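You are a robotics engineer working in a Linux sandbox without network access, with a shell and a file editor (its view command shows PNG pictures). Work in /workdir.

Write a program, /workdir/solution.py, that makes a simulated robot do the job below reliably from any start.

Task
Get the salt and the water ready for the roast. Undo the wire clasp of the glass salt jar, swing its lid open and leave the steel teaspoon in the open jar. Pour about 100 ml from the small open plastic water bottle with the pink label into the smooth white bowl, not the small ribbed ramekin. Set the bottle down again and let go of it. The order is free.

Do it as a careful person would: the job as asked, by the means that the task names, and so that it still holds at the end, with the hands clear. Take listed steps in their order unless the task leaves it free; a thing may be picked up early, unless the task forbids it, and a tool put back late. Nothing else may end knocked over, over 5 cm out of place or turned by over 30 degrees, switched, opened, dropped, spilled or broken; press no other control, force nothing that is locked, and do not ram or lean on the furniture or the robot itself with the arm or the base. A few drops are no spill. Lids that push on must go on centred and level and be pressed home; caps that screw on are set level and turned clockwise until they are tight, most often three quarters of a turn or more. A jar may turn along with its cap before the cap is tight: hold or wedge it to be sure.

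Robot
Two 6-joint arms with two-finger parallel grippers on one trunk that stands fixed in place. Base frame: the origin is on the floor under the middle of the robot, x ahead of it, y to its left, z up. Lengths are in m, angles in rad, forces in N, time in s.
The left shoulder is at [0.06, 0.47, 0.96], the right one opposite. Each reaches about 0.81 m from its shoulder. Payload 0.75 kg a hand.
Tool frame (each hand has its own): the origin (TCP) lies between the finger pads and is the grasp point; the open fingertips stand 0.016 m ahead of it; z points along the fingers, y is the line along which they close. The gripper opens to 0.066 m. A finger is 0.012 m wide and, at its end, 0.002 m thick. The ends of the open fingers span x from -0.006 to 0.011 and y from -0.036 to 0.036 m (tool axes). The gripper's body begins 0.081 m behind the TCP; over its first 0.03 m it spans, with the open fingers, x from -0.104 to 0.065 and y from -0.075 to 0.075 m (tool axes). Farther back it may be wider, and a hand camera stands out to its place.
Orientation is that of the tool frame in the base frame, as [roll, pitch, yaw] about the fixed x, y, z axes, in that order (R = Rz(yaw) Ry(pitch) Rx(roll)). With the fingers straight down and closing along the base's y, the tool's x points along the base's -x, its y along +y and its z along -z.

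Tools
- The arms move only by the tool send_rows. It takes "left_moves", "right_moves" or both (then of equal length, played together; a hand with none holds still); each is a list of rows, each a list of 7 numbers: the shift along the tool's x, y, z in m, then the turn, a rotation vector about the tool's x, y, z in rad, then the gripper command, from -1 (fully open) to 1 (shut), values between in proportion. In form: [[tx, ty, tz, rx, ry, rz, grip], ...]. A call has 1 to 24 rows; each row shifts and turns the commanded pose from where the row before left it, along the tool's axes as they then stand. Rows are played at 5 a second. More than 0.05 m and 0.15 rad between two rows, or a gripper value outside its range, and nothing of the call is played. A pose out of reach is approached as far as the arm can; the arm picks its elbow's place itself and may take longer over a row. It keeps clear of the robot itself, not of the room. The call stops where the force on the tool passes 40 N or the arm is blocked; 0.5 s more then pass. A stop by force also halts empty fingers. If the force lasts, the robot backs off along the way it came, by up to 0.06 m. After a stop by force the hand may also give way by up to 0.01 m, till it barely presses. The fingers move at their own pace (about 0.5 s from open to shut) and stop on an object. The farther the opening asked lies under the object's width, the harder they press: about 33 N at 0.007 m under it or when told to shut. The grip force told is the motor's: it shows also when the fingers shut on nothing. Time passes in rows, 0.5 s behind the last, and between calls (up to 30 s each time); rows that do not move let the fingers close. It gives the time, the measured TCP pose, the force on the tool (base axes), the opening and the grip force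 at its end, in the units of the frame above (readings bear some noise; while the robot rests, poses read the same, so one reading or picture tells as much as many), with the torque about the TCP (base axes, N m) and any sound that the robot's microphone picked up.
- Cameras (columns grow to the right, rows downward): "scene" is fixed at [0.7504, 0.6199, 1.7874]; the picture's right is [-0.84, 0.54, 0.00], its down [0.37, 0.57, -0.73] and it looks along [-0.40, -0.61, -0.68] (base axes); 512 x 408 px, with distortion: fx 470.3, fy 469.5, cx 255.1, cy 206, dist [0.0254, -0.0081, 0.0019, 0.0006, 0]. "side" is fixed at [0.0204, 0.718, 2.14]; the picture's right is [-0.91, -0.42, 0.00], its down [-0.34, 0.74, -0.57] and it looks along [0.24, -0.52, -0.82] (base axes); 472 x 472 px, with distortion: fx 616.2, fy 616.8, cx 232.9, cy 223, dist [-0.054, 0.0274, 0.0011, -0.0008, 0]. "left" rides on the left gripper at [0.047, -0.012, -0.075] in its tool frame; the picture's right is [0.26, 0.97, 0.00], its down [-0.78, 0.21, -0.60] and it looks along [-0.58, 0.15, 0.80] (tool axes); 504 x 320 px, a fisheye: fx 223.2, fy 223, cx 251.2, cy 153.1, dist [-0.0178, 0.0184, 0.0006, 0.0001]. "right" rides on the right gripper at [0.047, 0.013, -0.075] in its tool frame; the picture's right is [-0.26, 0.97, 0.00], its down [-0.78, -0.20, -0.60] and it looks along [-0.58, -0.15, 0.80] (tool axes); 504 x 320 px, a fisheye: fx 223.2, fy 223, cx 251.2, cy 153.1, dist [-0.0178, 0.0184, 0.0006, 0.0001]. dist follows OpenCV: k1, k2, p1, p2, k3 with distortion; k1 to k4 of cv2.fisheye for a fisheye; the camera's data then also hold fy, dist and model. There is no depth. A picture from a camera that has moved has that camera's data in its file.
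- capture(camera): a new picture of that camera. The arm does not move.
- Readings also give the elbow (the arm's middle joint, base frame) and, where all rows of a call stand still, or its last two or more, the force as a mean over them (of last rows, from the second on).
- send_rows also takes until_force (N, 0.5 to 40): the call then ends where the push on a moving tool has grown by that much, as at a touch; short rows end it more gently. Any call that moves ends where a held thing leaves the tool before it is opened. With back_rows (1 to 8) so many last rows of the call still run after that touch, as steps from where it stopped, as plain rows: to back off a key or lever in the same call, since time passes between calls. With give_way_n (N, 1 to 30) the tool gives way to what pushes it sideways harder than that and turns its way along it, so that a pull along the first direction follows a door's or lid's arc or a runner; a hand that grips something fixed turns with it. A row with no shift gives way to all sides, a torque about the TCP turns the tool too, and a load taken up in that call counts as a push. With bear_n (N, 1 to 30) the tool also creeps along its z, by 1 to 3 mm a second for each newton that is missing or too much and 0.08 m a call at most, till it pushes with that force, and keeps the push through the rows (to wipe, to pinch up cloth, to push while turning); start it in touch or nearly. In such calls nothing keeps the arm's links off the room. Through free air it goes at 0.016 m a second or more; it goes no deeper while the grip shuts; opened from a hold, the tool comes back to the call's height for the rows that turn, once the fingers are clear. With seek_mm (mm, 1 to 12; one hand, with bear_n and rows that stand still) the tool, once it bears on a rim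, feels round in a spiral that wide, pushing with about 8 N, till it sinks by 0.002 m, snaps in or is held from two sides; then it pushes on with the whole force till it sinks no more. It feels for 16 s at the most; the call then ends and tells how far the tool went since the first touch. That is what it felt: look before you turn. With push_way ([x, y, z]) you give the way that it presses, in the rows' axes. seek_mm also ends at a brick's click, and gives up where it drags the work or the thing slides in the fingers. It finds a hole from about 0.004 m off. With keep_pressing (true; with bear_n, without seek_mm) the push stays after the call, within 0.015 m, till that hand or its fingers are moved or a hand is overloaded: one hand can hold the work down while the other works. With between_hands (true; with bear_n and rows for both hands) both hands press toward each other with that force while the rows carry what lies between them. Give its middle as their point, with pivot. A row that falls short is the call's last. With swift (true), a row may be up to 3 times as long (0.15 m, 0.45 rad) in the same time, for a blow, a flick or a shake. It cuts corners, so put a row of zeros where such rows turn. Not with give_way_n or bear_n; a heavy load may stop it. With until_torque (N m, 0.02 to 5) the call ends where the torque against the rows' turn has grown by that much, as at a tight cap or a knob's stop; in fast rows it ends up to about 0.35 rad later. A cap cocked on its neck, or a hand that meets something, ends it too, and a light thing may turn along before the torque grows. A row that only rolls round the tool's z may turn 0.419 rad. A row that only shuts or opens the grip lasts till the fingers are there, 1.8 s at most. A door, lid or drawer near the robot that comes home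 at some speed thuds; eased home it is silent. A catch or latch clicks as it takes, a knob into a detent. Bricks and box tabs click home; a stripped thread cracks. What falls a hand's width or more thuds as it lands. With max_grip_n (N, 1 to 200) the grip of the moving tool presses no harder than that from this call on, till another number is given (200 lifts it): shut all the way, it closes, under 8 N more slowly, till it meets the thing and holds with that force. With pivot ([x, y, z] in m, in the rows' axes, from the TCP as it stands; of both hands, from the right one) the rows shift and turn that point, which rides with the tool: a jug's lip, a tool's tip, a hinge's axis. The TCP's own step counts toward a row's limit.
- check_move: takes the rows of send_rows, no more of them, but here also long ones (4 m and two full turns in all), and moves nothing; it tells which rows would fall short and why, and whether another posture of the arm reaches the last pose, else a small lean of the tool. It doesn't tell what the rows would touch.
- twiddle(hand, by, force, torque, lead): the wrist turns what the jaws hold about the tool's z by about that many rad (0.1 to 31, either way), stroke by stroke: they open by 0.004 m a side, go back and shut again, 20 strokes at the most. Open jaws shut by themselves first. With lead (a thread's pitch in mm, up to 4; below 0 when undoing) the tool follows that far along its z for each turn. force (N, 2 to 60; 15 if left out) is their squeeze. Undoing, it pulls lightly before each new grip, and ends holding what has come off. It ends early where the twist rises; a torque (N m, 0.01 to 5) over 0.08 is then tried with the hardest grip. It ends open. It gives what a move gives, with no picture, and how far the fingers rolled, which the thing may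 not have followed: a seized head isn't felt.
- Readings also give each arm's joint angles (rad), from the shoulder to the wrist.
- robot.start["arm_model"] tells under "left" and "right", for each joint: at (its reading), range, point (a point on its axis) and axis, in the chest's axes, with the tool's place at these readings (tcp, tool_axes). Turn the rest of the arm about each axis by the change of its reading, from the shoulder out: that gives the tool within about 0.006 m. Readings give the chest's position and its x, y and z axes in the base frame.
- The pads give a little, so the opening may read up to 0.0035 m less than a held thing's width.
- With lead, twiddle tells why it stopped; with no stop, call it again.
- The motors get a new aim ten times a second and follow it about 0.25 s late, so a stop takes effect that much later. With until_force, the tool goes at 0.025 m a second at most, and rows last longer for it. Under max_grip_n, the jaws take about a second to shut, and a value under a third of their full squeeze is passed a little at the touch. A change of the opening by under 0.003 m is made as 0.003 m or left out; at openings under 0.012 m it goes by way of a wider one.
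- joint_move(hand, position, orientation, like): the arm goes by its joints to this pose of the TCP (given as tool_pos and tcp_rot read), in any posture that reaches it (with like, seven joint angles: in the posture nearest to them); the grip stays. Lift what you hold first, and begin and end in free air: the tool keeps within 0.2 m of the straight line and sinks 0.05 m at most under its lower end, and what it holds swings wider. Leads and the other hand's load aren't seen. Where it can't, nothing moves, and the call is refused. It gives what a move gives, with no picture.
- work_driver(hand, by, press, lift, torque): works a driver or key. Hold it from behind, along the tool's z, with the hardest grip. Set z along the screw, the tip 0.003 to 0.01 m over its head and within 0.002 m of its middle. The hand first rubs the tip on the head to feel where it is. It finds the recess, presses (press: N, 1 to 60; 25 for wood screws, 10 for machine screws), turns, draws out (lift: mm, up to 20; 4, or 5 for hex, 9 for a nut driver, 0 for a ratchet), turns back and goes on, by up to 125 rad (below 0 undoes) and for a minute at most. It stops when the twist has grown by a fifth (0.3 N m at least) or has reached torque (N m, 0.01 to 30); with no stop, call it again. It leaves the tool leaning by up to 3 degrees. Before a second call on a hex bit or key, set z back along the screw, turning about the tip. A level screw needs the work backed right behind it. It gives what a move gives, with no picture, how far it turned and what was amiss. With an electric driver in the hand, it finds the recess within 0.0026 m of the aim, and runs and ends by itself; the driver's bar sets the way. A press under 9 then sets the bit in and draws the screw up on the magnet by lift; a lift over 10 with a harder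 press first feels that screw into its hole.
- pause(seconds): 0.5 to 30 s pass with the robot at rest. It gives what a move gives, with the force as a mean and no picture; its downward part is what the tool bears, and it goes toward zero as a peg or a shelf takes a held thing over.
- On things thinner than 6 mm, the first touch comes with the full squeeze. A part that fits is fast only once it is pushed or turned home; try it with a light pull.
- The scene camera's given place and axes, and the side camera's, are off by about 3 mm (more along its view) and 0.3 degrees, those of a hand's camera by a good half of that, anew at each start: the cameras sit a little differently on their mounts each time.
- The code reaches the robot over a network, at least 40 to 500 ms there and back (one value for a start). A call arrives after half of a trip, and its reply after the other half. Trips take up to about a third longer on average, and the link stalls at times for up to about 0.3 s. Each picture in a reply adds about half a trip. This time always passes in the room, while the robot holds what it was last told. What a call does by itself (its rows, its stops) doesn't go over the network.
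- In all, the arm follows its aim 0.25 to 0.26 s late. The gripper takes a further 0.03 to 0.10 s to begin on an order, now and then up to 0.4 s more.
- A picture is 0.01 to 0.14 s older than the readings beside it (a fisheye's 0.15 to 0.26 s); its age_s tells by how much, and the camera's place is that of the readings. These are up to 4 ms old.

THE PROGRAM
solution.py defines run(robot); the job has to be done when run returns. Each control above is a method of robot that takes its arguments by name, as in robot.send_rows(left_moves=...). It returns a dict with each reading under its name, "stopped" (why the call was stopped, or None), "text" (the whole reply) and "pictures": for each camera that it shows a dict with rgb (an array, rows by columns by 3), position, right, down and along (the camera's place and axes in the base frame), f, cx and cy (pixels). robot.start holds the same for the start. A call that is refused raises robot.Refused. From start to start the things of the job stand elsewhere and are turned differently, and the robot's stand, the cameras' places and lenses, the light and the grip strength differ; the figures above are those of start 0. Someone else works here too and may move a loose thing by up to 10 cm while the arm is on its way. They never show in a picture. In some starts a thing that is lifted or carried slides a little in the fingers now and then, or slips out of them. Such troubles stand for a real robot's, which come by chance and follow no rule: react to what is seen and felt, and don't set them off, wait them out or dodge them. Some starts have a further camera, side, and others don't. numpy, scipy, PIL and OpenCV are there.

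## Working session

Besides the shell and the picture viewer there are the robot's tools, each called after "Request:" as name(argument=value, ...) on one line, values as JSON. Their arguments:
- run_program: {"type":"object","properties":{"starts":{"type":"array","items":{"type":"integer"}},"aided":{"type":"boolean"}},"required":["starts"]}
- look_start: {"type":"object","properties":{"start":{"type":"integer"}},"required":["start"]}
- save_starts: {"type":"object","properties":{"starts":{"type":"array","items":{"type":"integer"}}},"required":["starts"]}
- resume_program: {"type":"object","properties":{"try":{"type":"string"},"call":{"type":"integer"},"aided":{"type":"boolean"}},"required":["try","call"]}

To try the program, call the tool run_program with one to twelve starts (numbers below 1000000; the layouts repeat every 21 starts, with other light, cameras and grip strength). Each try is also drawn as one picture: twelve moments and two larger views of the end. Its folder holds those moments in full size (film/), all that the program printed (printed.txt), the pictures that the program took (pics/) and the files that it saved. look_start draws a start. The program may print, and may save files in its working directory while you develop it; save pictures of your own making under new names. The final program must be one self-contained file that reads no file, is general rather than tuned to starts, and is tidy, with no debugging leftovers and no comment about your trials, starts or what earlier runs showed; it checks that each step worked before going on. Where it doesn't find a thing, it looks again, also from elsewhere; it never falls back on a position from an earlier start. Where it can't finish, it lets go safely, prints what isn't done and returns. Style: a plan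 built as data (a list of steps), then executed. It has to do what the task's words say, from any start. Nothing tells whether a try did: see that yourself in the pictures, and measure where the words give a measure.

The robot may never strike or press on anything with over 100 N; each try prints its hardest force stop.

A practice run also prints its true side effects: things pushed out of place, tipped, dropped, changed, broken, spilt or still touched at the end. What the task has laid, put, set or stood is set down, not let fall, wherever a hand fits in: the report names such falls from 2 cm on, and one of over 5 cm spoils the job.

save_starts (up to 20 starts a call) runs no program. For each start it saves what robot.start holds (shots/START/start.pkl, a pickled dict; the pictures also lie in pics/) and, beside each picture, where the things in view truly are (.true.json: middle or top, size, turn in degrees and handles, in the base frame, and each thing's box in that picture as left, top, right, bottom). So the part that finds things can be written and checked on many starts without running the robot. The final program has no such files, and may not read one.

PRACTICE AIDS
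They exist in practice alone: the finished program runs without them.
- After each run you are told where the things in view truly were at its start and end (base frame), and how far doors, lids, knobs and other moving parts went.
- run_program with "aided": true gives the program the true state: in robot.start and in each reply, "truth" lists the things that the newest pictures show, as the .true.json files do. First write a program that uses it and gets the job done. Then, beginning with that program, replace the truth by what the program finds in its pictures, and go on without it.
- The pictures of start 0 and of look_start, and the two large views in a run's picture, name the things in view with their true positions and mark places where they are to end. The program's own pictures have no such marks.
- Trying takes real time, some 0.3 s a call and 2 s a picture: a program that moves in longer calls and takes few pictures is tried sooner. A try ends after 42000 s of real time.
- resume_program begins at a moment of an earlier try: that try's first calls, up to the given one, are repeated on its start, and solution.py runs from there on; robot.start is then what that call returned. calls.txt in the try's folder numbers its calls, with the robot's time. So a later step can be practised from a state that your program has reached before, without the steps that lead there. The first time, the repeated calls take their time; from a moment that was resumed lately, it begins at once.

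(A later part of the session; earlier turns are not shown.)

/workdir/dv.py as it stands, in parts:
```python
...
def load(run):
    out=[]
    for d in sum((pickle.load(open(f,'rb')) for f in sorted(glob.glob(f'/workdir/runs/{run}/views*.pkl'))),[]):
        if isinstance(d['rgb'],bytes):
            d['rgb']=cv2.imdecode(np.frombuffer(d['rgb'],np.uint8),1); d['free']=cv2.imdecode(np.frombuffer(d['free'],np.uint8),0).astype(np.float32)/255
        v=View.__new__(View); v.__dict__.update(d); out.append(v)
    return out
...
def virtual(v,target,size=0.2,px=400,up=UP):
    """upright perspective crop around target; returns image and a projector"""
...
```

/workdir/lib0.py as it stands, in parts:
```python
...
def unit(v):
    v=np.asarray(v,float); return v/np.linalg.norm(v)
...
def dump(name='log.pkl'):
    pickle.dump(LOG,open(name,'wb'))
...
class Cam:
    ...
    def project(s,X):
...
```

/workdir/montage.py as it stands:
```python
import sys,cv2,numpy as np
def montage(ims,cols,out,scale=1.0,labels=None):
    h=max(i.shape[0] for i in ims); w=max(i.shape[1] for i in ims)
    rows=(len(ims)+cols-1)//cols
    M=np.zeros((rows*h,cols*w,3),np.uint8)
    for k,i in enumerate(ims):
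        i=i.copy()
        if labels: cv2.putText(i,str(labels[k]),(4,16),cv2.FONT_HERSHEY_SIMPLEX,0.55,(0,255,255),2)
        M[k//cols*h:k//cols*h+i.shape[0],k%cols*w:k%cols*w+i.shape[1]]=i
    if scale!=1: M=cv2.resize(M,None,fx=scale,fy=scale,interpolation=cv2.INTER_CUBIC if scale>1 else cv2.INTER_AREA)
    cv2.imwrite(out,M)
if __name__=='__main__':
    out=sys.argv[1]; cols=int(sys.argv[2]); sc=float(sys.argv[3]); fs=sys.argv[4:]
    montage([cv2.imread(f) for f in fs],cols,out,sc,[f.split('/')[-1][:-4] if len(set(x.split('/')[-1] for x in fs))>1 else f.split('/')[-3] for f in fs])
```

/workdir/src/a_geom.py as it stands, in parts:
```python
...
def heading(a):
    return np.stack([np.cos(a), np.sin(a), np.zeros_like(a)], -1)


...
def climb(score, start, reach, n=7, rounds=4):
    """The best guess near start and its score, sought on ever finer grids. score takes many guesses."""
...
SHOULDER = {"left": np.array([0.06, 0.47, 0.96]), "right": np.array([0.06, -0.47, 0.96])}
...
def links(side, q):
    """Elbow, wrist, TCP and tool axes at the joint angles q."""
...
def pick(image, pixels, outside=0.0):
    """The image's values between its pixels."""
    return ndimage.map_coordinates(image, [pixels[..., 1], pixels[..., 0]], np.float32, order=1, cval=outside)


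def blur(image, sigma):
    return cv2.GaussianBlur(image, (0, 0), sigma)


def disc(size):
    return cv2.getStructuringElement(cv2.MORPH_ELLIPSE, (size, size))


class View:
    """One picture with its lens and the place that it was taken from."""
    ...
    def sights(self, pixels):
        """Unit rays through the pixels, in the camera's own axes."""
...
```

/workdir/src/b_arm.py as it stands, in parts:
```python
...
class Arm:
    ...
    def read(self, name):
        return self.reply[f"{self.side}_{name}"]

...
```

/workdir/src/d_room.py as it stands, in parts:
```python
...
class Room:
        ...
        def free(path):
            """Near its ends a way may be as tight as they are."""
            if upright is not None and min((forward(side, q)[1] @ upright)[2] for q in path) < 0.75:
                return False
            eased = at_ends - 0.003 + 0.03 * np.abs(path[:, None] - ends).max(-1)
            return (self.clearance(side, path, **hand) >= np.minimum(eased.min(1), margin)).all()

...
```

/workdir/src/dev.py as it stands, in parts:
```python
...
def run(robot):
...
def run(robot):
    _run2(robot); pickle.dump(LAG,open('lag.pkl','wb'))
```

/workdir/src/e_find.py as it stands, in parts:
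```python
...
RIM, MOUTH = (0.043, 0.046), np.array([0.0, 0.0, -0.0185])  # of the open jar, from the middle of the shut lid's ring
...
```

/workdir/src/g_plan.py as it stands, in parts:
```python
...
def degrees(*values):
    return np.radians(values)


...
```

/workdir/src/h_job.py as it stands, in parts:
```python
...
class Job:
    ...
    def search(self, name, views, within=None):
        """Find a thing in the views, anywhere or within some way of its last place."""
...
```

```bash
cd /workdir && grep -n "def links" -A16 src/a_geom.py | cut -d- -f2-; cat > t75.py <<'EOF'
from dv import *
R=[]
for k,f in enumerate(sorted(glob.glob('runs/035_*/lag.pkl'))):
    L=pickle.load(open(f,'rb')); last={}
    for side,call,order,goal,way,q,stop,tag in L:
        prev=last.get(side); last[side]=(order,q)
        if stop or prev is None: continue
        t=tag.split()
        if t[-1]=='_send' and any(x in t for x in('move','settle')) and 'touch_down' not in t:
            R.append((k,order,q,way,order-prev[0],q-prev[1]))
K=np.array([r[0] for r in R]); O,Q,W,DO,DQ=(np.array([r[i] for r in R]) for i in range(1,6))
def moments(q):
    reach=np.array([(p-SHOULDER['left'])@heading(q[0]) for p in links('left',q)[:3]]); m=np.array([.825,.91,.41])
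    return 9.81*(m@reach), 9.81*(m[1:]@(reach[1:]-reach[0]))
M=np.array([moments(q) for q in Q]); lag=O-Q
print(len(R))
for j in range(6):
    ok=(np.abs(DQ[:,j])>.012)&(np.sign(DQ[:,j])==W[:,j])
    print('joint',j,ok.sum(),'up %.4f sd %.4f  down %.4f sd %.4f'%(lag[ok&(W[:,j]>0),j].mean(),lag[ok&(W[:,j]>0),j].std(),lag[ok&(W[:,j]<0),j].mean(),lag[ok&(W[:,j]<0),j].std()))
    if j in(1,2):
        m=M[:,j-1]; e=np.quantile(m[ok],np.linspace(0,1,7))
        for a,b in zip(e,e[1:]):
            s=ok&(m>=a)&(m<=b); print('   M %.1f-%.1f'%(a,b),*('%d %.4f sd %.4f |'%((s&(W[:,j]==w)).sum(),lag[s&(W[:,j]==w),j].mean(),lag[s&(W[:,j]==w),j].std()) for w in(1,-1)))
        print('   by run',np.array([(lag[ok&(K==k)&(W[:,j]>0),j].mean()-lag[ok&(K==k)&(W[:,j]<0),j].mean())/2 for k in range(12)]))
EOF
python3 t75.py 2>&1 | cut -c1-170 | head -40; cat runs/03[2-5]_*/notes.txt | grep -A3 -E " arms .*\(([-0-9.]+ ){4}[-0-9.]+\)" | grep -B3 -E "jar at hand" | grep arms | grep -oE "[a-z]+:\([0-9.]+ \([-0-9. ]+\)" | awk '{print $3,$6}' | sort | uniq -c | tr '\n' ';'
```

```text
89:def links(side, q):
    """Elbow, wrist, TCP and tool axes at the joint angles q."""
    waist = rot_z(q[0])
    elbow = SHOULDER[side] + UPPER_ARM * waist @ rot_y(q[1] + UPPER_ARM_KINK)[:, 2]
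    forearm = waist @ rot_y(q[1] + q[2])
    wrist = elbow + FOREARM * forearm[:, 2]
    axes = forearm @ rot_z(q[3]) @ rot_y(q[4]) @ rot_z(q[5])
    return elbow, wrist, wrist + HAND * axes[:, 2], axes


def forward(side, q):
    return links(side, q)[2:]


def postures(side, p, axes, margin=0.0):
    """All joint angles, at least margin inside their ranges, that put the tool at this pose."""
    w = p - HAND * axes[:, 2] - SHOULDER[side]
669
joint 0 50 up 0.0031 sd 0.0016  down -0.0020 sd 0.0016
joint 1 161 up -0.0052 sd 0.0041  down -0.0435 sd 0.0078
   M 3.4-6.3 13 -0.0006 sd 0.0025 | 14 -0.0346 sd 0.0041 |
   M 6.3-7.3 8 -0.0041 sd 0.0026 | 19 -0.0390 sd 0.0042 |
   M 7.3-8.3 10 -0.0052 sd 0.0024 | 17 -0.0452 sd 0.0028 |
   M 8.3-8.8 13 -0.0056 sd 0.0032 | 14 -0.0474 sd 0.0041 |
   M 8.8-9.3 20 -0.0069 sd 0.0037 | 7 -0.0515 sd 0.0028 |
   M 9.3-9.8 9 -0.0082 sd 0.0051 | 18 -0.0479 sd 0.0101 |
   by run [0.0153 0.0215 0.0179 0.0189 0.0206 0.0177 0.0187 0.0191 0.0185 0.0194 0.0185 0.0201]
joint 2 326 up -0.0003 sd 0.0062  down -0.0127 sd 0.0066
   M 2.9-3.8 28 0.0006 sd 0.0050 | 27 -0.0121 sd 0.0056 |
   M 3.8-4.0 25 -0.0015 sd 0.0063 | 29 -0.0124 sd 0.0062 |
   M 4.0-4.1 33 0.0017 sd 0.0070 | 21 -0.0109 sd 0.0081 |
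   M 4.1-4.3 22 -0.0038 sd 0.0041 | 32 -0.0156 sd 0.0051 |
   M 4.3-4.4 26 -0.0027 sd 0.0050 | 28 -0.0128 sd 0.0069 |
   M 4.4-4.6 39 0.0018 sd 0.0062 | 16 -0.0103 sd 0.0069 |
   by run [0.0079 0.0055 0.0054 0.0065 0.0071 0.0052 0.005  0.0048 0.0072 0.0074 0.0061 0.0051]
joint 3 170 up 0.0006 sd 0.0057  down -0.0023 sd 0.0048
joint 4 334 up 0.0027 sd 0.0049  down -0.0031 sd 0.0055
joint 5 214 up 0.0018 sd 0.0047  down -0.0005 sd 0.0053
     40 -0.175 2.356);     26 -0.349 2.356);      6 -0.524 2.356);     22 0.000 2.356);      4 0.175 1.047);      2 0.175 1.571);      4 0.175 1.833);      2 0.175 2.094);      6 0.175 2.356);      2 0.349 1.047);      6 0.524 0.785);
```

```bash
cd /workdir && cat > t76.py <<'EOF'
from dv import *
R=[]
for k,f in enumerate(sorted(glob.glob('runs/%s_*/lag.pkl'%sys.argv[1]))):
    L=pickle.load(open(f,'rb')); last={}
    for side,call,order,goal,way,q,stop,tag in L:
        prev=last.get(side); t=tag.split(); last[side]=(order,q,way,'swing' in t)
        if stop or prev is None: continue
        if t[-1]=='_send' and any(x in t for x in('move','settle','trace')) and 'touch_down' not in t:
            R.append((k,goal-q,q,way,goal-prev[1],prev[2],prev[3]))
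K,E,Q,W,D,PW,SW=(np.array([r[i] for r in R]) for i in range(7))
M=np.array([9.81*np.dot([.825,.91,.41],[(p-SHOULDER['left'])@heading(q[0]) for p in links('left',q)[:3]]) for q in Q])
for j in range(5):
  for nm,c in(('after swing',SW),('after rows ',~SW)):
    for rev in(0,1):
        out='j%d %s rev%d: '%(j,nm,rev)
        for a,b in((.001,.004),(.004,.012),(.012,.04),(.04,9)):
            s=c&(np.abs(D[:,j])>a)&(np.abs(D[:,j])<=b)&((W[:,j]!=PW[:,j])==rev); e=(E[:,j]*W[:,j])[s]*1000
            out+=' n%3d %5.1f sd%4.1f |'%(s.sum(),e.mean(),e.std()) if s.sum()>3 else ' '*19+'|'
        if j==1 and rev:
            s=c&(np.abs(D[:,j])>.012)&(W[:,j]!=PW[:,j]); out+=' slope %s'%np.polyfit(M[s],(E[:,j]*W[:,j])[s]*1000,1)
        print(out)
EOF
python3 t76.py 035 2>&1 | cut -c1-170 | head -40
```

```text
j0 after swing rev0:  n 51  -0.7 sd 1.4 | n  5  -1.2 sd 3.2 |                   |                   |
j0 after swing rev1:  n 29  -0.1 sd 1.8 |                   |                   |                   |
j0 after rows  rev0:  n109  -0.9 sd 2.1 | n 55  -0.4 sd 2.8 | n 77   0.0 sd 2.3 | n 62  -0.1 sd 2.9 |
j0 after rows  rev1:  n130  -0.3 sd 1.7 | n 38   0.1 sd 2.2 | n 43   0.4 sd 2.3 | n  6   1.6 sd 2.4 |
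j1 after swing rev0:  n 10   0.0 sd 2.6 | n 42   0.3 sd 2.9 | n 53   1.6 sd 5.5 | n  6   0.0 sd 2.3 |
j1 after swing rev1:  n 10   2.3 sd 0.9 | n 12   4.5 sd 3.0 | n  5 -11.4 sd17.2 |                   | slope [-1.842   1.6063]
j1 after rows  rev0:  n113   0.7 sd 2.7 | n128   1.5 sd 4.2 | n104   2.5 sd 5.3 | n102  -1.0 sd 4.6 |
j1 after rows  rev1:  n 61   1.9 sd 1.8 | n 47   5.9 sd 3.8 | n 46   8.1 sd 6.5 | n 47   8.3 sd 8.1 | slope [ 1.363  -1.9123]
j2 after swing rev0:  n 18  -1.4 sd 3.6 | n 20  -1.5 sd 5.2 |                   | n  5   4.4 sd 3.8 |
j2 after swing rev1:  n 25  -6.9 sd 5.4 | n 54  -5.7 sd 6.1 | n  8  -9.6 sd 8.0 |                   |
j2 after rows  rev0:  n 40  -2.9 sd 3.7 | n 57  -3.2 sd 6.3 | n 67  -2.0 sd 7.0 | n138  -1.0 sd 5.5 |
j2 after rows  rev1:  n 82  -3.2 sd 4.4 | n152  -5.2 sd 6.3 | n 83  -7.8 sd 8.0 | n 75  -1.1 sd 8.5 |
j3 after swing rev0:  n 23  -2.6 sd 3.7 | n 39  -2.9 sd 5.0 | n  5  -0.5 sd 3.0 |                   |
j3 after swing rev1:  n 27  -1.8 sd 3.7 | n 23  -3.5 sd 4.7 | n  8  -5.6 sd 4.4 |                   |
j3 after rows  rev0:  n 99  -2.4 sd 3.6 | n 52  -2.3 sd 5.2 | n 46  -1.5 sd 7.3 | n 83  -0.9 sd 8.7 |
j3 after rows  rev1:  n139  -1.7 sd 3.3 | n153  -2.8 sd 5.1 | n 50  -2.9 sd 6.5 | n 18  -3.1 sd 4.4 |
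j4 after swing rev0:  n 18  -2.8 sd 4.3 | n 17  -2.6 sd 5.1 |                   |                   |
j4 after swing rev1:  n 38  -6.0 sd 4.5 | n 44  -6.2 sd 5.4 | n 12  -7.7 sd 6.8 | n  4  -7.1 sd 4.9 |
j4 after rows  rev0:  n 40  -3.4 sd 4.6 | n 61  -2.8 sd 5.8 | n 53  -1.1 sd 5.4 | n116  -0.3 sd 5.3 |
j4 after rows  rev1:  n 79  -4.2 sd 4.9 | n180  -5.8 sd 5.9 | n 79  -6.7 sd 6.3 | n 79  -2.6 sd 6.5 |
```

```bash
cd /workdir && for s in 179 185; do echo == $s; sed -n '/STEP leave/,$p' runs/035_start$s/notes.txt | grep -v -E "touch down|leaning|NEGATIVE|locate jar|^.* lid " | cut -c1-200 | head -48; done
```

```text
== 179
228 v53 t248 STEP leave the teaspoon in the jar
228 v53 t248 spoon plan left None None
280 v67 t320 locate spoon [0.3638 -0.02 0.8922 3.489] 0.343
280 v67 t320 pinch 2.888 [10 20 180] -0.031
290 v68 t340 spoon at hand [0.3658 -0.0207 0.89 3.494] 0.331 [0.002 -0.0008 -0.0022 0.005]
301 v68 t353 down [-0.0002 -0.0002 0.0052] (0.100 0.300 4.300)
302 v68 t355    truth spoon [0.362 -0.026 0.897 -165 6]
302 v68 t355 gap 0.000
302 v68 t355 TROUBLE the spoon is not in the fingers
303 v68 t357    truth spoon [0.362 -0.025 0.897 -165 3]
304 v68 t359 STEP leave the teaspoon in the jar
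304 v68 t359 spoon plan left None None
356 v82 t424 locate spoon [0.3648 -0.023 0.8917 3.409] 0.348
356 v82 t424 pinch 3.070 [10 20 0] -0.031
366 v83 t444 spoon at hand [0.3653 -0.0225 0.8947 3.409] 0.461 [0.0005 0.0005 0.003 0]
376 v83 t456 down [0 0.0018 -0.0005] (13.800 -14.200 10.800)
377 v83 t458    truth spoon [0.362 -0.026 0.897 -166 6]
377 v83 t458 gap 0.000
377 v83 t458 TROUBLE the spoon is not in the fingers
378 v83 t459    truth spoon [0.363 -0.028 0.897 -166 13]
379 v83 t462 STEP leave the teaspoon in the jar
379 v83 t462 spoon plan left None None
428 v97 t523 locate spoon [0.3655 -0.0277 0.8915 3.417] 0.325
428 v97 t523 pinch 3.183 [10 20 0] -0.031
439 v98 t543 spoon at hand [0.3568 -0.03 0.8918 3.417] 0.411 [-0.0087 -0.0023 0.0002 0]
452 v98 t560 down [-0.0006 0.0013 0.0024] (8.900 -8.700 16.800)
453 v98 t562    truth spoon [0.362 -0.024 0.9 -176 66]
453 v98 t562 gap 1.800
454 v98 t564    truth spoon [0.385 -0.026 0.897 -174 18]
454 v98 t564    STOP stopped in row 9 (left hand): the held thing left the tool; the comman ([-0.871 0.686 0.885 2.808 -1.332 -1.114] [-3.7 4.6 -2 -0.11 -0.02 0.04])
454 v98 t564 TROUBLE the left hand was stopped on its way: stopped in row 9 (left hand): the held thing left the tool; the commanded pose is now the measured one
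456 v98 t568 STEP leave the teaspoon in the jar
456 v98 t568 spoon plan left None None
509 v112 t638 locate spoon [0.3885 -0.026 0.8903 3.227] 0.283
509 v112 t638 pinch 4.014 [0 20 0] -0.031
515 v113 t651 spoon at hand [0.3873 -0.0245 0.8948 3.249] 0.425 [-0.0013 0.0015 0.0045 0.0225]
530 v113 t669 down [0.0014 -0.0031 -0.0003] (12.800 -12.300 16.000)
531 v113 t671    truth spoon [0.385 -0.029 0.897 -176 16]
531 v113 t671 gap 6.600
532 v113 t674    truth spoon [0.384 -0.026 0.952 -174 14]
533 v113 t675    truth spoon [0.311 -0.073 1.094 -165 44]
535 v114 t676 jar before spoon ([0.4063 -0.1302 1.04] 0.399) [0.4069 -0.1314 1.039]
535 v114 t676 stand 1.737 (1.257 0.401 -1.047 0.046)
536 v114 t677    truth spoon [0.341 -0.074 1.156 -166 60]
538 v114 t680    truth spoon [0.403 -0.151 1.122 60 86]
540 v114 t682    truth spoon [0.401 -0.153 1.1 62 84]
541 v114 t683    truth spoon [0.403 -0.154 1.106 61 84]
542 v114 t685    truth spoon [0.407 -0.143 1.027 61 85]
== 185
242 v53 t268 STEP leave the teaspoon in the jar
242 v53 t268 spoon plan left None None
266 v60 t290 locate spoon [0.2898 0.2815 0.879 4.741] 0.181
279 v66 t305 locate spoon [0.2898 0.2848 0.879 4.768] 0.189
324 v80 t345 locate spoon [0.34 0.2093 0.8875 2.603] 0.336
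324 v80 t345 pinch 1.824 [10 10 0] -0.031
335 v81 t368 spoon at hand [0.3433 0.2078 0.8875 2.603] 0.439 [0.0033 -0.0015 0 -0]
343 v81 t378 down [-0.0008 0.0001 0.0001] (6.600 -2.600 14.900)
344 v81 t380 gap 6.600
345 v81 t382    truth spoon [0.346 0.208 0.897 147 18]
345 v81 t382    STOP stopped in row 6 (left hand): the held thing left the tool; the comman ([-0.644 0.339 1.497 2.93 -1.492 -0.028] [-6.3 3.6 -2.2 -0.16 -0.14 0.08])
345 v81 t382 TROUBLE the left hand was stopped on its way: stopped in row 6 (left hand): the held thing left the tool; the commanded pose is now the measured one
347 v81 t386 STEP leave the teaspoon in the jar
347 v81 t386 spoon plan left left [0.41 0.43 0.89 3.927]
360 v85 t418 locate spoon [0.347 0.2103 0.8847 2.555] 0.263
360 v85 t418 pinch 0.419 [-30 0 0] -0.031
373 v86 t432 spoon at hand [0.341 0.2135 0.8817 2.526] 0.406 [-0.006 0.0033 -0.003 -0.03]
383 v86 t445 down [-0.0004 -0.003 0.0056] (-2.400 1.900 18.300)
384 v86 t447    truth spoon [0.344 0.204 0.898 144 10]
384 v86 t447 gap 6.800
385 v86 t449    truth spoon [0.344 0.209 0.949 144 9]
386 v86 t450    truth spoon [0.346 0.209 0.952 145 9]
387 v86 t451    truth spoon [0.286 0.263 1.003 145 9]
389 v86 t454    truth spoon [0.412 0.426 1.014 -135 18]
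391 v86 t456    truth spoon [0.414 0.427 0.961 -135 10]
392 v86 t456    truth spoon [0.414 0.427 0.959 -135 10]
393 v86 t458    truth spoon [0.418 0.425 0.91 -135 10]
394 v86 t460    truth spoon [0.414 0.427 0.906 -135 10]
395 v86 t460    truth spoon [0.416 0.426 0.909 -135 10]
396 v86 t462    truth spoon [0.416 0.425 0.902 -135 10]
397 v86 t464    truth spoon [0.416 0.425 0.897 -136 5]
457 v100 t523 locate spoon [0.414 0.4298 0.8805 3.932] 0.318
457 v100 t523 pinch 0.143 [20 0 0] -0.031
469 v101 t539 spoon at hand [0.409 0.429 0.8868 3.917] 0.429 [-0.005 -0.0007 0.0062 -0.015]
479 v101 t552 down [0.0009 -0.0002 -0.0012] (4.900 1.700 19.300)
480 v101 t554    truth spoon [0.414 0.427 0.898 -134 6]
480 v101 t554 gap 6.800
481 v101 t556    truth spoon [0.414 0.424 0.959 -135 6]
482 v101 t558    truth spoon [0.396 0.354 1.184 -76 24]
484 v101 t560    truth spoon [0.437 0.296 1.184 -20 7]
485 v101 t562    truth spoon [0.44 0.231 1.155 33 28]
486 v101 t564    truth spoon [0.398 0.139 1.119 95 46]
488 v102 t565 jar before spoon ([0.4248 0.0756 1.031] 0.554) [0.4253 0.076 1.034]
488 v102 t565 stand 0.125 (0.838 0.401 -0.349 0.016)
489 v102 t566    truth spoon [0.384 0.105 1.151 72 58]
491 v102 t568    truth spoon [0.412 0.054 1.11 46 71]
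493 v102 t570    truth spoon [0.414 0.054 1.106 46 71]
494 v102 t571    truth spoon [0.412 0.053 1.108 46 71]
```

```bash
cd /workdir && cat > t77.py <<'EOF'
from dv import *
def cases(run):
    V=load(run); txt=open(f'runs/{run}/notes.txt').read(); out=[]
    for m in re.finditer(r'\d+ v(\d+) t\d+ leaning .*\) \[(.*?)\]',txt):
        n=int(m[1]); a=[]
        while 'spoon_in_jar' in V[n-1].tag: a.insert(0,V[n-1]); n-=1
        cand=[v for v in V[:n] if 'study_jar' in v.tag and 'locate' in v.tag and v.name==a[0].name][-len(a):]
        pl=np.array(m[2].split(),float)
        out.append((run[-3:],a[-1].truth['spoon'][2]>.95,pl,list(zip(cand,a))))
    return out
if __name__=='__main__':
    C=sum((cases(r[5:]) for r in sorted(glob.glob('runs/035_*'))),[])
    pickle.dump([(r,p,pl,[(a.__dict__,b.__dict__) for a,b in prs]) for r,p,pl,prs in C],open('pairs.pkl','wb'))
    rows=[]
    for r,pos,pl,prs in C:
        print(r,pos,np.array([np.linalg.norm(a.p-b.p)*1000 for a,b in prs]).round(1))
        if r in('168','170','181'):
            ims=[]
            for a,b in prs[:4]:
                A,B=(virtual(v,pl+[0,0,-.03],.12,200)[0] for v in(a,b)); ims+=[B,np.uint8(np.clip(128+200*np.log((B+15.)/(A+15.)),0,255))]
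            rows.append(np.hstack(ims+[ims[0]*0]*(8-len(ims))))
    cv2.imwrite('m.png',np.vstack(rows))
EOF
python3 t77.py 2>&1 | tail -30 | cut -c1-100
```

```text
168 False [2.2 1.9 1.6 1.6]
168 True [1.5 1.3 2.3 1.7]
169 False [7.3 1.8 1.5 1. ]
169 True [2.5 1.9 0.6 1.3]
170 False [9.2 2.3 2.4]
170 True [4.3 1.8 3.4]
172 False [2.6 3.5 2.2 0.7]
172 True [1.4 1.6 2.9 1.2]
179 False [5.8 2.  1.2 2.2]
179 False [3.  2.9 6.2 3. ]
179 False [2.2 1.3 2.1 5.7]
179 False [2.2 2.6 2.8 3.1]
179 True [1.2 0.9 0.5 5.5]
180 False [1.5 1.7 3.8 3. ]
180 True [1.3 6.9 1.8 1. ]
181 False [3.5 1.1 1.4 1. ]
181 True [2.5 3.5 3.8 4.5]
184 False [4.2 3.2 0.9 1.3]
184 True [2.7 3.9 1.4 1.4]
185 False [1.7 1.6 1.6]
185 False [2.2 1.4 2.1 0.2]
185 True [4.7 1.2 0.8 1.3]
187 False [3.7 1.1 0.9]
187 True [0.9 0.7 5. ]
```

View /workdir/m.png

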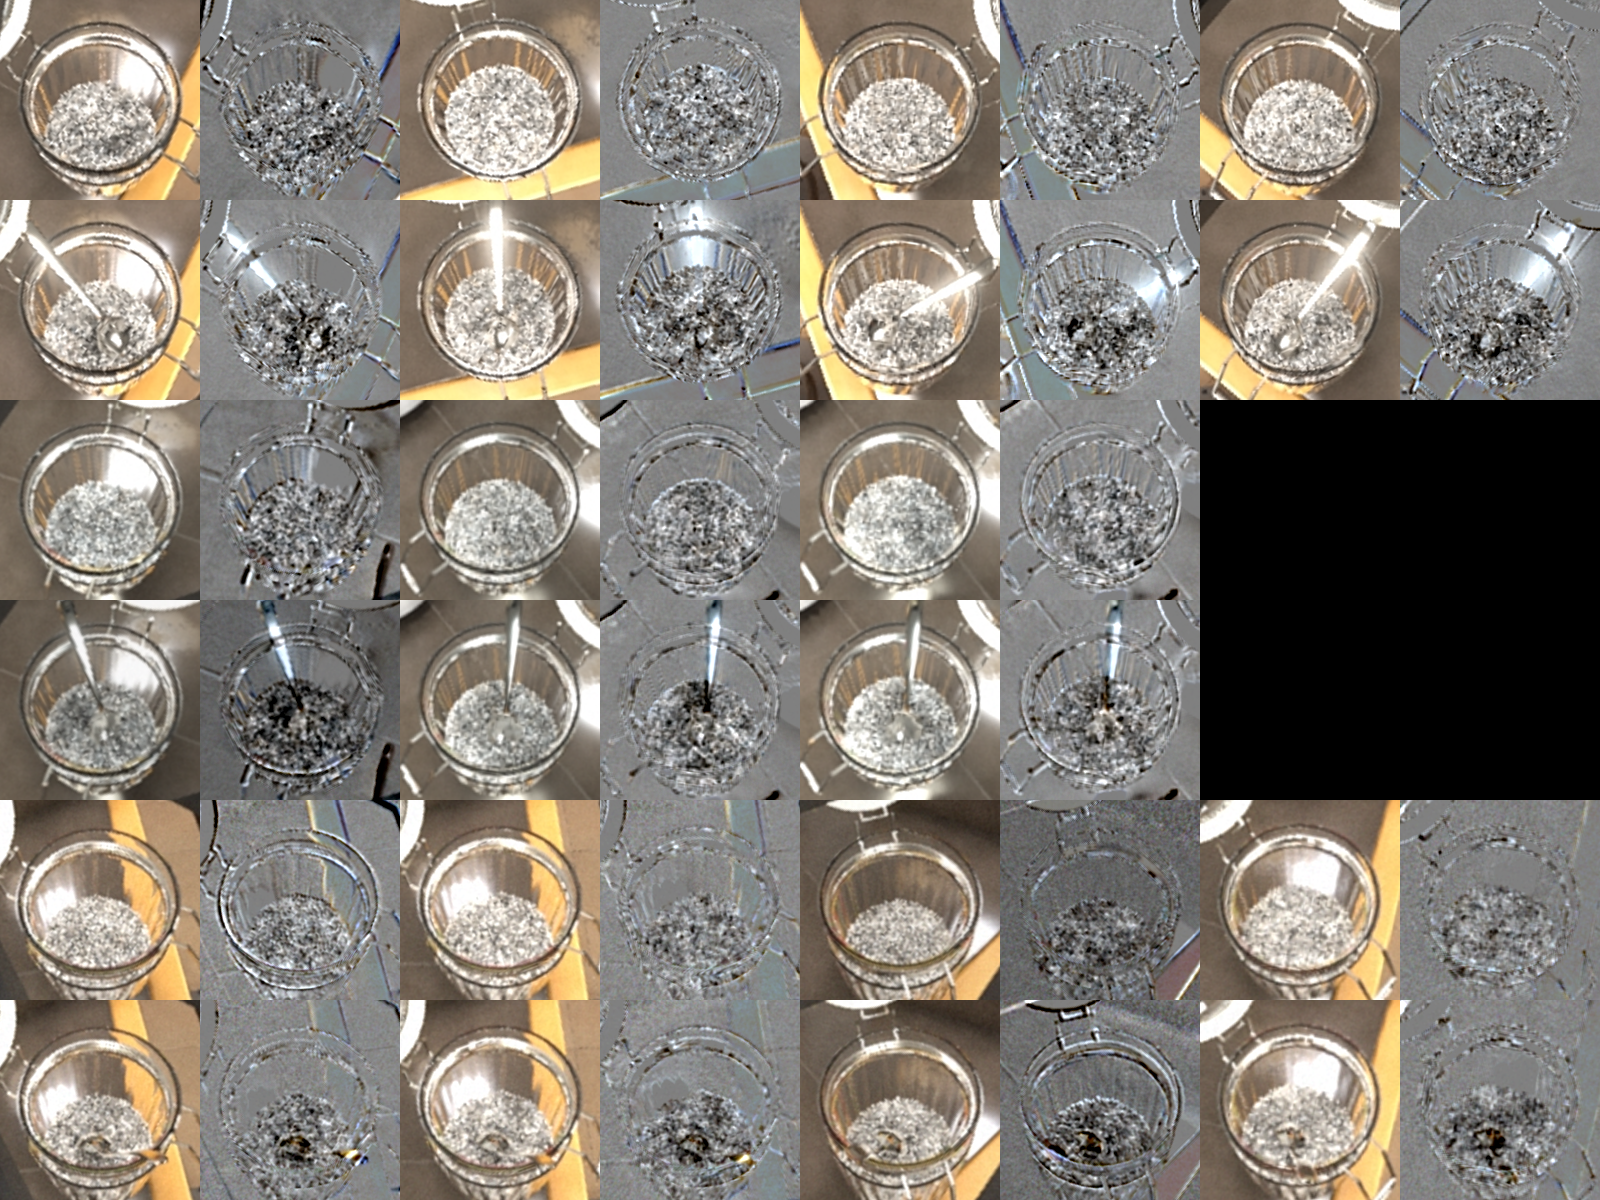

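```bash
cd /workdir && cat > t78.py <<'EOF'
from dv import *
def mk(d):
    v=View.__new__(View); v.__dict__.update(d); return v
C=[(r,p,pl,[(mk(a),mk(b)) for a,b in prs]) for r,p,pl,prs in pickle.load(open('pairs.pkl','rb'))]
def news(before,after,place,sig,k):
    """map in after's pixels"""
    h,w=after.free.shape; px=np.stack(np.meshgrid(np.arange(w),np.arange(h)),-1)
    if 'S' not in news.__dict__: news.S={}
    key=(tuple(after.focus),tuple(after.centre))
    if key not in news.S: news.S[key]=after.sights(px)
    P=after.p+news.S[key]@after.axes.T*np.linalg.norm(place+[0,0,-.04]-after.p); u=before.project(P).astype(np.float32)
    A=np.log(cv2.GaussianBlur(cv2.remap(before.rgb,u[...,0],u[...,1],cv2.INTER_LINEAR).astype(np.float32),(0,0),sig)+15); B=np.log(cv2.GaussianBlur(after.rgb.astype(np.float32),(0,0),sig)+15)
    A+=np.median(B-A,(0,1))
    d=np.linalg.norm(np.maximum(0,np.maximum(B-cv2.dilate(A,disc(k)),cv2.erode(A,disc(k))-B)),axis=-1)
    return d/(d+.2)*after.free
def lean(prs,place,sig,k,lo,hi,bes):
    maps=[news(a,b,place,sig,k) for a,b in prs]
    def score(g):
        rim = place + MOUTH + 0.037 * heading(g[:, 0]); way = place + np.insert(g[:, 1:], 2, -0.12, 1) - rim
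        line=np.linspace(rim + lo * way, rim + hi * way, 16, axis=-2); out=[]
        for (a,b),m in zip(prs,maps):
            aside = .012*unit(np.cross(way[:, None], b.p - line))
            out.append(pick(m,b.project(line))-bes*(pick(m,b.project(line+aside))+pick(m,b.project(line-aside)))/2)
        return np.mean(out,(0,2))
    return climb(score, [0, 0, 0], [np.pi, 0.03, 0.03], (73, 7, 7), 1)[1]
for cfg in[(1,5,-.15,.45,0),(1,5,-.15,.45,1),(1.5,3,-.15,.45,1),(1,5,-.15,.8,0),(1,5,-.15,.8,.5),(1,7,-.15,.8,.5),(1,5,-.15,.3,.5)]:
    s=np.array([lean(prs,pl,*cfg) for r,p,pl,prs in C]); pos=np.array([c[1] for c in C])
    print(cfg,'neg',np.sort(s[~pos])[[0,7,-3,-2,-1]].round(3),'pos',np.sort(s[pos]).round(2),flush=True)
EOF
python3 t78.py 2>&1 | tail -12 | cut -c1-170
```

```text
(1, 5, -0.15, 0.45, 0) neg [0.213 0.271 0.334 0.339 0.382] pos [0.47 0.52 0.54 0.56 0.61 0.64 0.65 0.75 0.76 0.81]
(1, 5, -0.15, 0.45, 1) neg [0.126 0.196 0.245 0.259 0.28 ] pos [0.35 0.37 0.4  0.43 0.44 0.45 0.54 0.68 0.69 0.72]
(1.5, 3, -0.15, 0.45, 1) neg [0.149 0.223 0.277 0.29  0.304] pos [0.32 0.36 0.39 0.4  0.41 0.46 0.49 0.65 0.66 0.68]
(1, 5, -0.15, 0.8, 0) neg [0.23  0.266 0.302 0.316 0.344] pos [0.44 0.51 0.51 0.52 0.6  0.6  0.61 0.67 0.68 0.71]
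(1, 5, -0.15, 0.8, 0.5) neg [0.179 0.22  0.251 0.271 0.31 ] pos [0.35 0.4  0.42 0.43 0.48 0.5  0.52 0.59 0.61 0.63]
(1, 7, -0.15, 0.8, 0.5) neg [0.147 0.169 0.191 0.241 0.246] pos [0.32 0.36 0.39 0.4  0.47 0.48 0.51 0.57 0.58 0.61]
(1, 5, -0.15, 0.3, 0.5) neg [0.171 0.237 0.279 0.286 0.327] pos [0.41 0.45 0.5  0.51 0.52 0.55 0.62 0.73 0.74 0.77]
```

```bash
cd /workdir && cat > t79.py <<'EOF'
from dv import *
def mk(d):
    v=View.__new__(View); v.__dict__.update(d); return v
C=[(r,p,pl,[(mk(a),mk(b)) for a,b in prs]) for r,p,pl,prs in pickle.load(open('pairs.pkl','rb'))]
def lean(prs,place,sig,k,lo,hi,dead):
    maps=[]
    for a,b in prs:
        old,new=blur(a.shade,sig),blur(b.shade,sig); qs=np.linspace(0,1,21)
        old=np.interp(old,np.quantile(old,qs),np.quantile(new,qs)).astype(np.float32)
        maps.append((cv2.erode(old,disc(k)),cv2.dilate(old,disc(k)),new))
    def score(g):
        rim = place + MOUTH + 0.037 * heading(g[:, 0]); way = place + np.insert(g[:, 1:], 2, -0.12, 1) - rim
        line=np.linspace(rim + lo * way, rim + hi * way, 16, axis=-2); out=[]
        for (a,b),(l,h,n) in zip(prs,maps):
            u=a.project(line); now=pick(n,b.project(line))
            out.append(np.clip((np.maximum(now-pick(h,u),pick(l,u)-now)-dead)/.15,0,1))
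        return np.mean(out,(0,2))
    return climb(score, [0, 0, 0], [np.pi, 0.03, 0.03], (73, 7, 7), 1)[1]
for cfg in[(1,5,-.15,.45,.03),(1,5,-.15,.8,.03),(1,5,-.15,.8,.07),(1,7,-.15,.8,.03),(.7,5,-.15,.8,.03),(.7,7,-.15,.8,.03),(1.5,3,-.15,.8,.07)]:
    s=np.array([lean(prs,pl,*cfg) for r,p,pl,prs in C]); pos=np.array([c[1] for c in C])
    print(cfg,'neg',np.sort(s[~pos])[[0,7,-3,-2,-1]].round(3),'pos',np.sort(s[pos]).round(2),flush=True)
EOF
python3 t79.py 2>&1 | tail -12 | cut -c1-170; grep -n "def disc" -A3 src/*.py; grep -n "def pick" -A8 src/*.py | cut -d- -f3-
```

```text
(1, 5, -0.15, 0.45, 0.03) neg [0.242 0.306 0.364 0.402 0.509] pos [0.55 0.65 0.67 0.69 0.75 0.77 0.82 0.93 0.96 1.  ]
(1, 5, -0.15, 0.8, 0.03) neg [0.244 0.297 0.339 0.342 0.433] pos [0.51 0.61 0.61 0.65 0.75 0.77 0.78 0.82 0.85 0.88]
(1, 5, -0.15, 0.8, 0.07) neg [0.167 0.237 0.277 0.278 0.357] pos [0.43 0.54 0.54 0.58 0.7  0.71 0.74 0.78 0.8  0.83]
(1, 7, -0.15, 0.8, 0.03) neg [0.162 0.236 0.268 0.28  0.341] pos [0.43 0.53 0.54 0.56 0.7  0.73 0.74 0.79 0.79 0.83]
(0.7, 5, -0.15, 0.8, 0.03) neg [0.216 0.283 0.326 0.329 0.416] pos [0.48 0.57 0.58 0.63 0.73 0.74 0.74 0.79 0.82 0.85]
(0.7, 7, -0.15, 0.8, 0.03) neg [0.157 0.223 0.266 0.271 0.346] pos [0.39 0.47 0.52 0.53 0.68 0.69 0.7  0.74 0.78 0.78]
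(1.5, 3, -0.15, 0.8, 0.07) neg [0.254 0.324 0.392 0.4   0.534] pos [0.55 0.64 0.67 0.7  0.78 0.78 0.81 0.88 0.88 0.88]
src/a_geom.py:135:def disc(size):
src/a_geom.py-136-    return cv2.getStructuringElement(cv2.MORPH_ELLIPSE, (size, size))
src/a_geom.py-137-
src/a_geom.py-138-
src/a_geom.py:126:def pick(image, pixels, outside=0.0):
    """The image's values between its pixels."""
    return ndimage.map_coordinates(image, [pixels[..., 1], pixels[..., 0]], np.float32, order=1, cval=outside)


def blur(image, sigma):
    return cv2.GaussianBlur(image, (0, 0), sigma)
```

```bash
cd /workdir && sed -i 's#/.15,0,1))#/.15,0,1)*(shown(a,u)\&shown(b,b.project(line))))#; s#return np.mean(out,(0,2))#return np.mean(np.sqrt(np.mean(out,2)),0)**2#' t79.py && python3 t79.py 2>&1 | tail -12 | cut -c1-170
```

```text
(1, 5, -0.15, 0.45, 0.03) neg [0.178 0.219 0.283 0.299 0.335] pos [0.54 0.6  0.62 0.67 0.75 0.76 0.81 0.93 0.96 1.  ]
(1, 5, -0.15, 0.8, 0.03) neg [0.158 0.225 0.258 0.278 0.308] pos [0.49 0.6  0.61 0.64 0.74 0.74 0.76 0.82 0.85 0.88]
(1, 5, -0.15, 0.8, 0.07) neg [0.083 0.136 0.163 0.164 0.224] pos [0.39 0.49 0.53 0.57 0.69 0.69 0.7  0.78 0.79 0.82]
(1, 7, -0.15, 0.8, 0.03) neg [0.113 0.15  0.18  0.196 0.197] pos [0.41 0.5  0.53 0.55 0.69 0.7  0.72 0.78 0.79 0.83]
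(0.7, 5, -0.15, 0.8, 0.03) neg [0.152 0.199 0.222 0.231 0.274] pos [0.46 0.56 0.57 0.62 0.7  0.72 0.73 0.79 0.81 0.85]
(0.7, 7, -0.15, 0.8, 0.03) neg [0.106 0.127 0.139 0.14  0.177] pos [0.38 0.47 0.47 0.52 0.65 0.66 0.69 0.74 0.77 0.78]
(1.5, 3, -0.15, 0.8, 0.07) neg [0.169 0.269 0.328 0.357 0.48 ] pos [0.52 0.63 0.66 0.69 0.77 0.78 0.79 0.87 0.88 0.88]
```

```bash
cd /workdir && python3 - <<'EOF' 2>&1 | cut -c1-150 | head -60
import glob,re,numpy as np
for f in sorted(glob.glob('runs/0[23]*/notes.txt')):
    T={}
    for l in open(f):
        m=re.search(r'truth (\w+) \[(.*)\]',l)
        if m: T[m[1]]=np.array(m[2].split(),float)
        m=re.search(r'MOVED (\w+) \[(.*?)\] \[(.*?)\] (.*)',l)
        if m and len(m[4].split())==3:
            now=np.array(m[3].split(),float); s,b,c=map(float,m[4].split())
            print(f[5:-10],l.split()[0],m[1],'off %.3f'%np.linalg.norm(now-T[m[1]][:2]),'still %.2f best %.2f'%(s/c,b/c),c)
EOF
sed -n '/STEP leave/,$p' runs/035_start208/notes.txt | head -8 | cut -c1-150; sed -n '/ 265 /,/ 398 /p' runs/035_start229/notes.txt | head -3; grep -E "^(26[0-9]|2[7-9][0-9]|3[0-9][0-9]) " runs/035_start229/notes.txt | cut -c1-120 | head -20
```

```text
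026_start26 126 jar off 0.012 still 0.20 best 0.92 0.661
026_start40 150 jar off 0.006 still 0.28 best 0.87 0.833
026_start40 258 jar off 0.005 still 0.16 best 0.86 0.833
028_start53 123 bowl off 0.011 still 0.00 best 1.02 1.472
033_start103 471 jar off 0.005 still 0.31 best 0.79 0.713
034_start166 398 jar off 0.006 still 0.07 best 0.67 0.566
035_start187 254 bowl off 0.010 still 0.05 best 1.04 1.181
035_start187 292 jar off 0.007 still 0.14 best 1.03 0.502
035_start208 332 jar off 0.010 still 0.03 best 0.86 0.776
035_start229 123 jar off 0.082 still 0.16 best 0.74 0.404
035_start229 141 jar off 0.022 still 0.48 best 0.99 0.404
035_start229 265 jar off 0.143 still 0.05 best 0.68 0.471
035_start229 309 jar off 0.022 still 0.01 best 0.70 0.471
035_start229 354 jar off 0.006 still 0.69 best 1.35 0.471
513 v105 t570 STEP leave the teaspoon in the jar
513 v105 t570 spoon plan left left [0.38 0.25 0.89 1.571]
531 v109 t607 locate spoon [0.4155 -0.0127 0.888 1.641] 0.362
531 v109 t607 TROUBLE there is no free way to take the spoon
533 v109 t611 STEP leave the teaspoon in the jar
533 v109 t611 TROUBLE there is no free way to take the spoon to the jar
535 v109 t630 STEP leave the teaspoon in the jar
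535 v109 t630 TROUBLE there is no free way to take the spoon to the jar
262 v68 t318 locate jar [0.5818 -0.1057 1.03] 0.077
265 v71 t318 MOVED jar [0.608 -0.118] [0.51 -0.18] 0.023 0.319 0.471
278 v75 t333 locate jar [0.4006 -0.0959 1.052] 0.067
309 v86 t361 MOVED jar [0.51 -0.18] [0.498 -0.06] 0.007 0.328 0.471
323 v90 t377 locate jar [0.459 0.0668 1.042] 0.055
354 v101 t405 MOVED jar [0.498 -0.06] [0.498 -0.032] 0.323 0.635 0.471
368 v105 t420 locate jar [0.4935 -0.0378 1.032] 0.214
370 v107 t420 TROUBLE the jar is not to be seen
372 v107 t425 STEP push the clasp down
386 v112 t438 locate jar [0.4959 -0.0401 1.038] 0.367
398 v115 t452 clasp [341.2 36.12] 0.575
398 v115 t452 arms {left:(inf None) right:(0.625 (0.181 -0.175 1.047 -1.571 2.356))}
398 v115 t452 arms {left:(inf None) right:(0.625 (0.181 -0.175 1.047 -1.571 2.356))}
```

```bash
cd /workdir && python3 - <<'EOF' 2>&1 | cut -c1-150 | head -70
import glob,re,numpy as np
n=0
for f in sorted(glob.glob('runs/02[7-8]*/notes.txt')+glob.glob('runs/03*/notes.txt')):
    how=None; w=[]; cl=0
    for l in open(f):
        m=re.findall(r'\(([0-9.]+) \(([-0-9.]+ [-0-9.]+ [-0-9.]+)\)\)',l)
        if ' arms ' in l and m: how=min(m,key=lambda x:float(x[0]))
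        m=re.search(r'truth clasp \[(.*)\]',l)
        if m: cl=float(m[1])
        m=re.search(r'wedged (\S+) \[(.*)\]',l)
        if m: r=np.array(m[2].split(),float)*1000; w.append('%+.0f:x%+.0f z%.0f'%(float(m[1])*1000,float(m[1])*1000+r[0],r[2]))
        if 'locate jar' in l and w:
            if len(w)>1 or cl<15: print(f[5:-10],np.degrees(np.array(how[1].split(),float)).round(),' | '.join(w),'->',cl)
            else: n+=1
            w=[]
print(n,'first time right')
EOF
```

```text
028_start46 [  0. -25. -90.] +0:x-1 z4 | -2:x-2 z2 -> 55.4
031_start40 [ 30.  50. -90.] +0:x-2 z10 | -2:x-5 z6 | +2:x-0 z1 -> 21.0
031_start61 [ 20.  55. -90.] +0:x-2 z14 | -2:x-2 z2 -> 0.0
032_start124 [ 30.  50. -90.] +0:x-3 z14 | -2:x-4 z4 | +2:x+0 z11 | +0:x-1 z7 -> 0.0
032_start124 [ 30.  45. -90.] +0:x-2 z11 | -2:x-1 z3 | +2:x-1 z1 -> 14.0
032_start124 [ 5. 55. 90.] +0:x+1 z7 | -2:x-2 z6 | +2:x-0 z3 -> 16.1
032_start45 [  0. -25. -90.] +0:x+0 z7 | -2:x-2 z4 | +2:x-0 z3 -> 0.0
032_start49 [ 0. 20. 90.] +0:x-1 z3 | -2:x-2 z6 | +2:x+1 z6 | +0:x+0 z5 -> 33.2
033_start103 [ 30.  50. -90.] +0:x-0 z9 | -2:x-4 z4 | +2:x-1 z10 | +0:x-3 z2 -> 0.0
033_start103 [ 30.  50. -90.] +0:x-1 z13 | -2:x-4 z2 -> 5.2
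033_start103 [ 30.  45. -90.] +0:x-0 z4 | -2:x-3 z13 | +2:x+1 z8 | +0:x+0 z1 -> 27.0
033_start59 [  0. -25. -90.] +0:x-0 z3 | -2:x-3 z-4 -> 48.8
034_start145 [ 30.  50. -90.] +0:x-2 z12 | -2:x-2 z0 -> 0.0
034_start145 [ 20.  55. -90.] +0:x-2 z12 | -2:x-2 z-2 -> 38.0
034_start166 [ 30.  50. -90.] +0:x-2 z4 | -2:x-3 z11 | +2:x+4 z8 | +0:x-4 z14 -> 0.0
034_start166 [ 30.  45. -90.] +0:x-0 z12 | -2:x-5 z12 | +2:x-1 z7 | +0:x-2 z3 -> 0.0
034_start166 [ 5. 50. 90.] +0:x+1 z5 | -2:x-2 z13 | +2:x+4 z-0 -> 65.2
034_start59 [  0. -30. -90.] +0:x-1 z5 | -2:x-1 z-1 -> 55.8
035_start185 [  0. -25. -90.] +0:x-2 z5 | -2:x-3 z-1 -> 25.3
035_start187 [ 30.  50. -90.] +0:x-1 z12 | -2:x-7 z13 | +2:x+0 z-1 -> 17.3
035_start208 [ 30.  50. -90.] +0:x-2 z13 | -2:x-0 z4 | +2:x-0 z12 | +0:x-1 z6 -> 0.0
035_start208 [ 20.  55. -90.] +0:x-0 z4 | -2:x-4 z6 | +2:x+2 z2 -> 28.9
035_start229 [ 30.  50. -90.] +0:x-3 z14 | -2:x-5 z14 | +2:x+0 z0 -> 36.3
32 first time right
```

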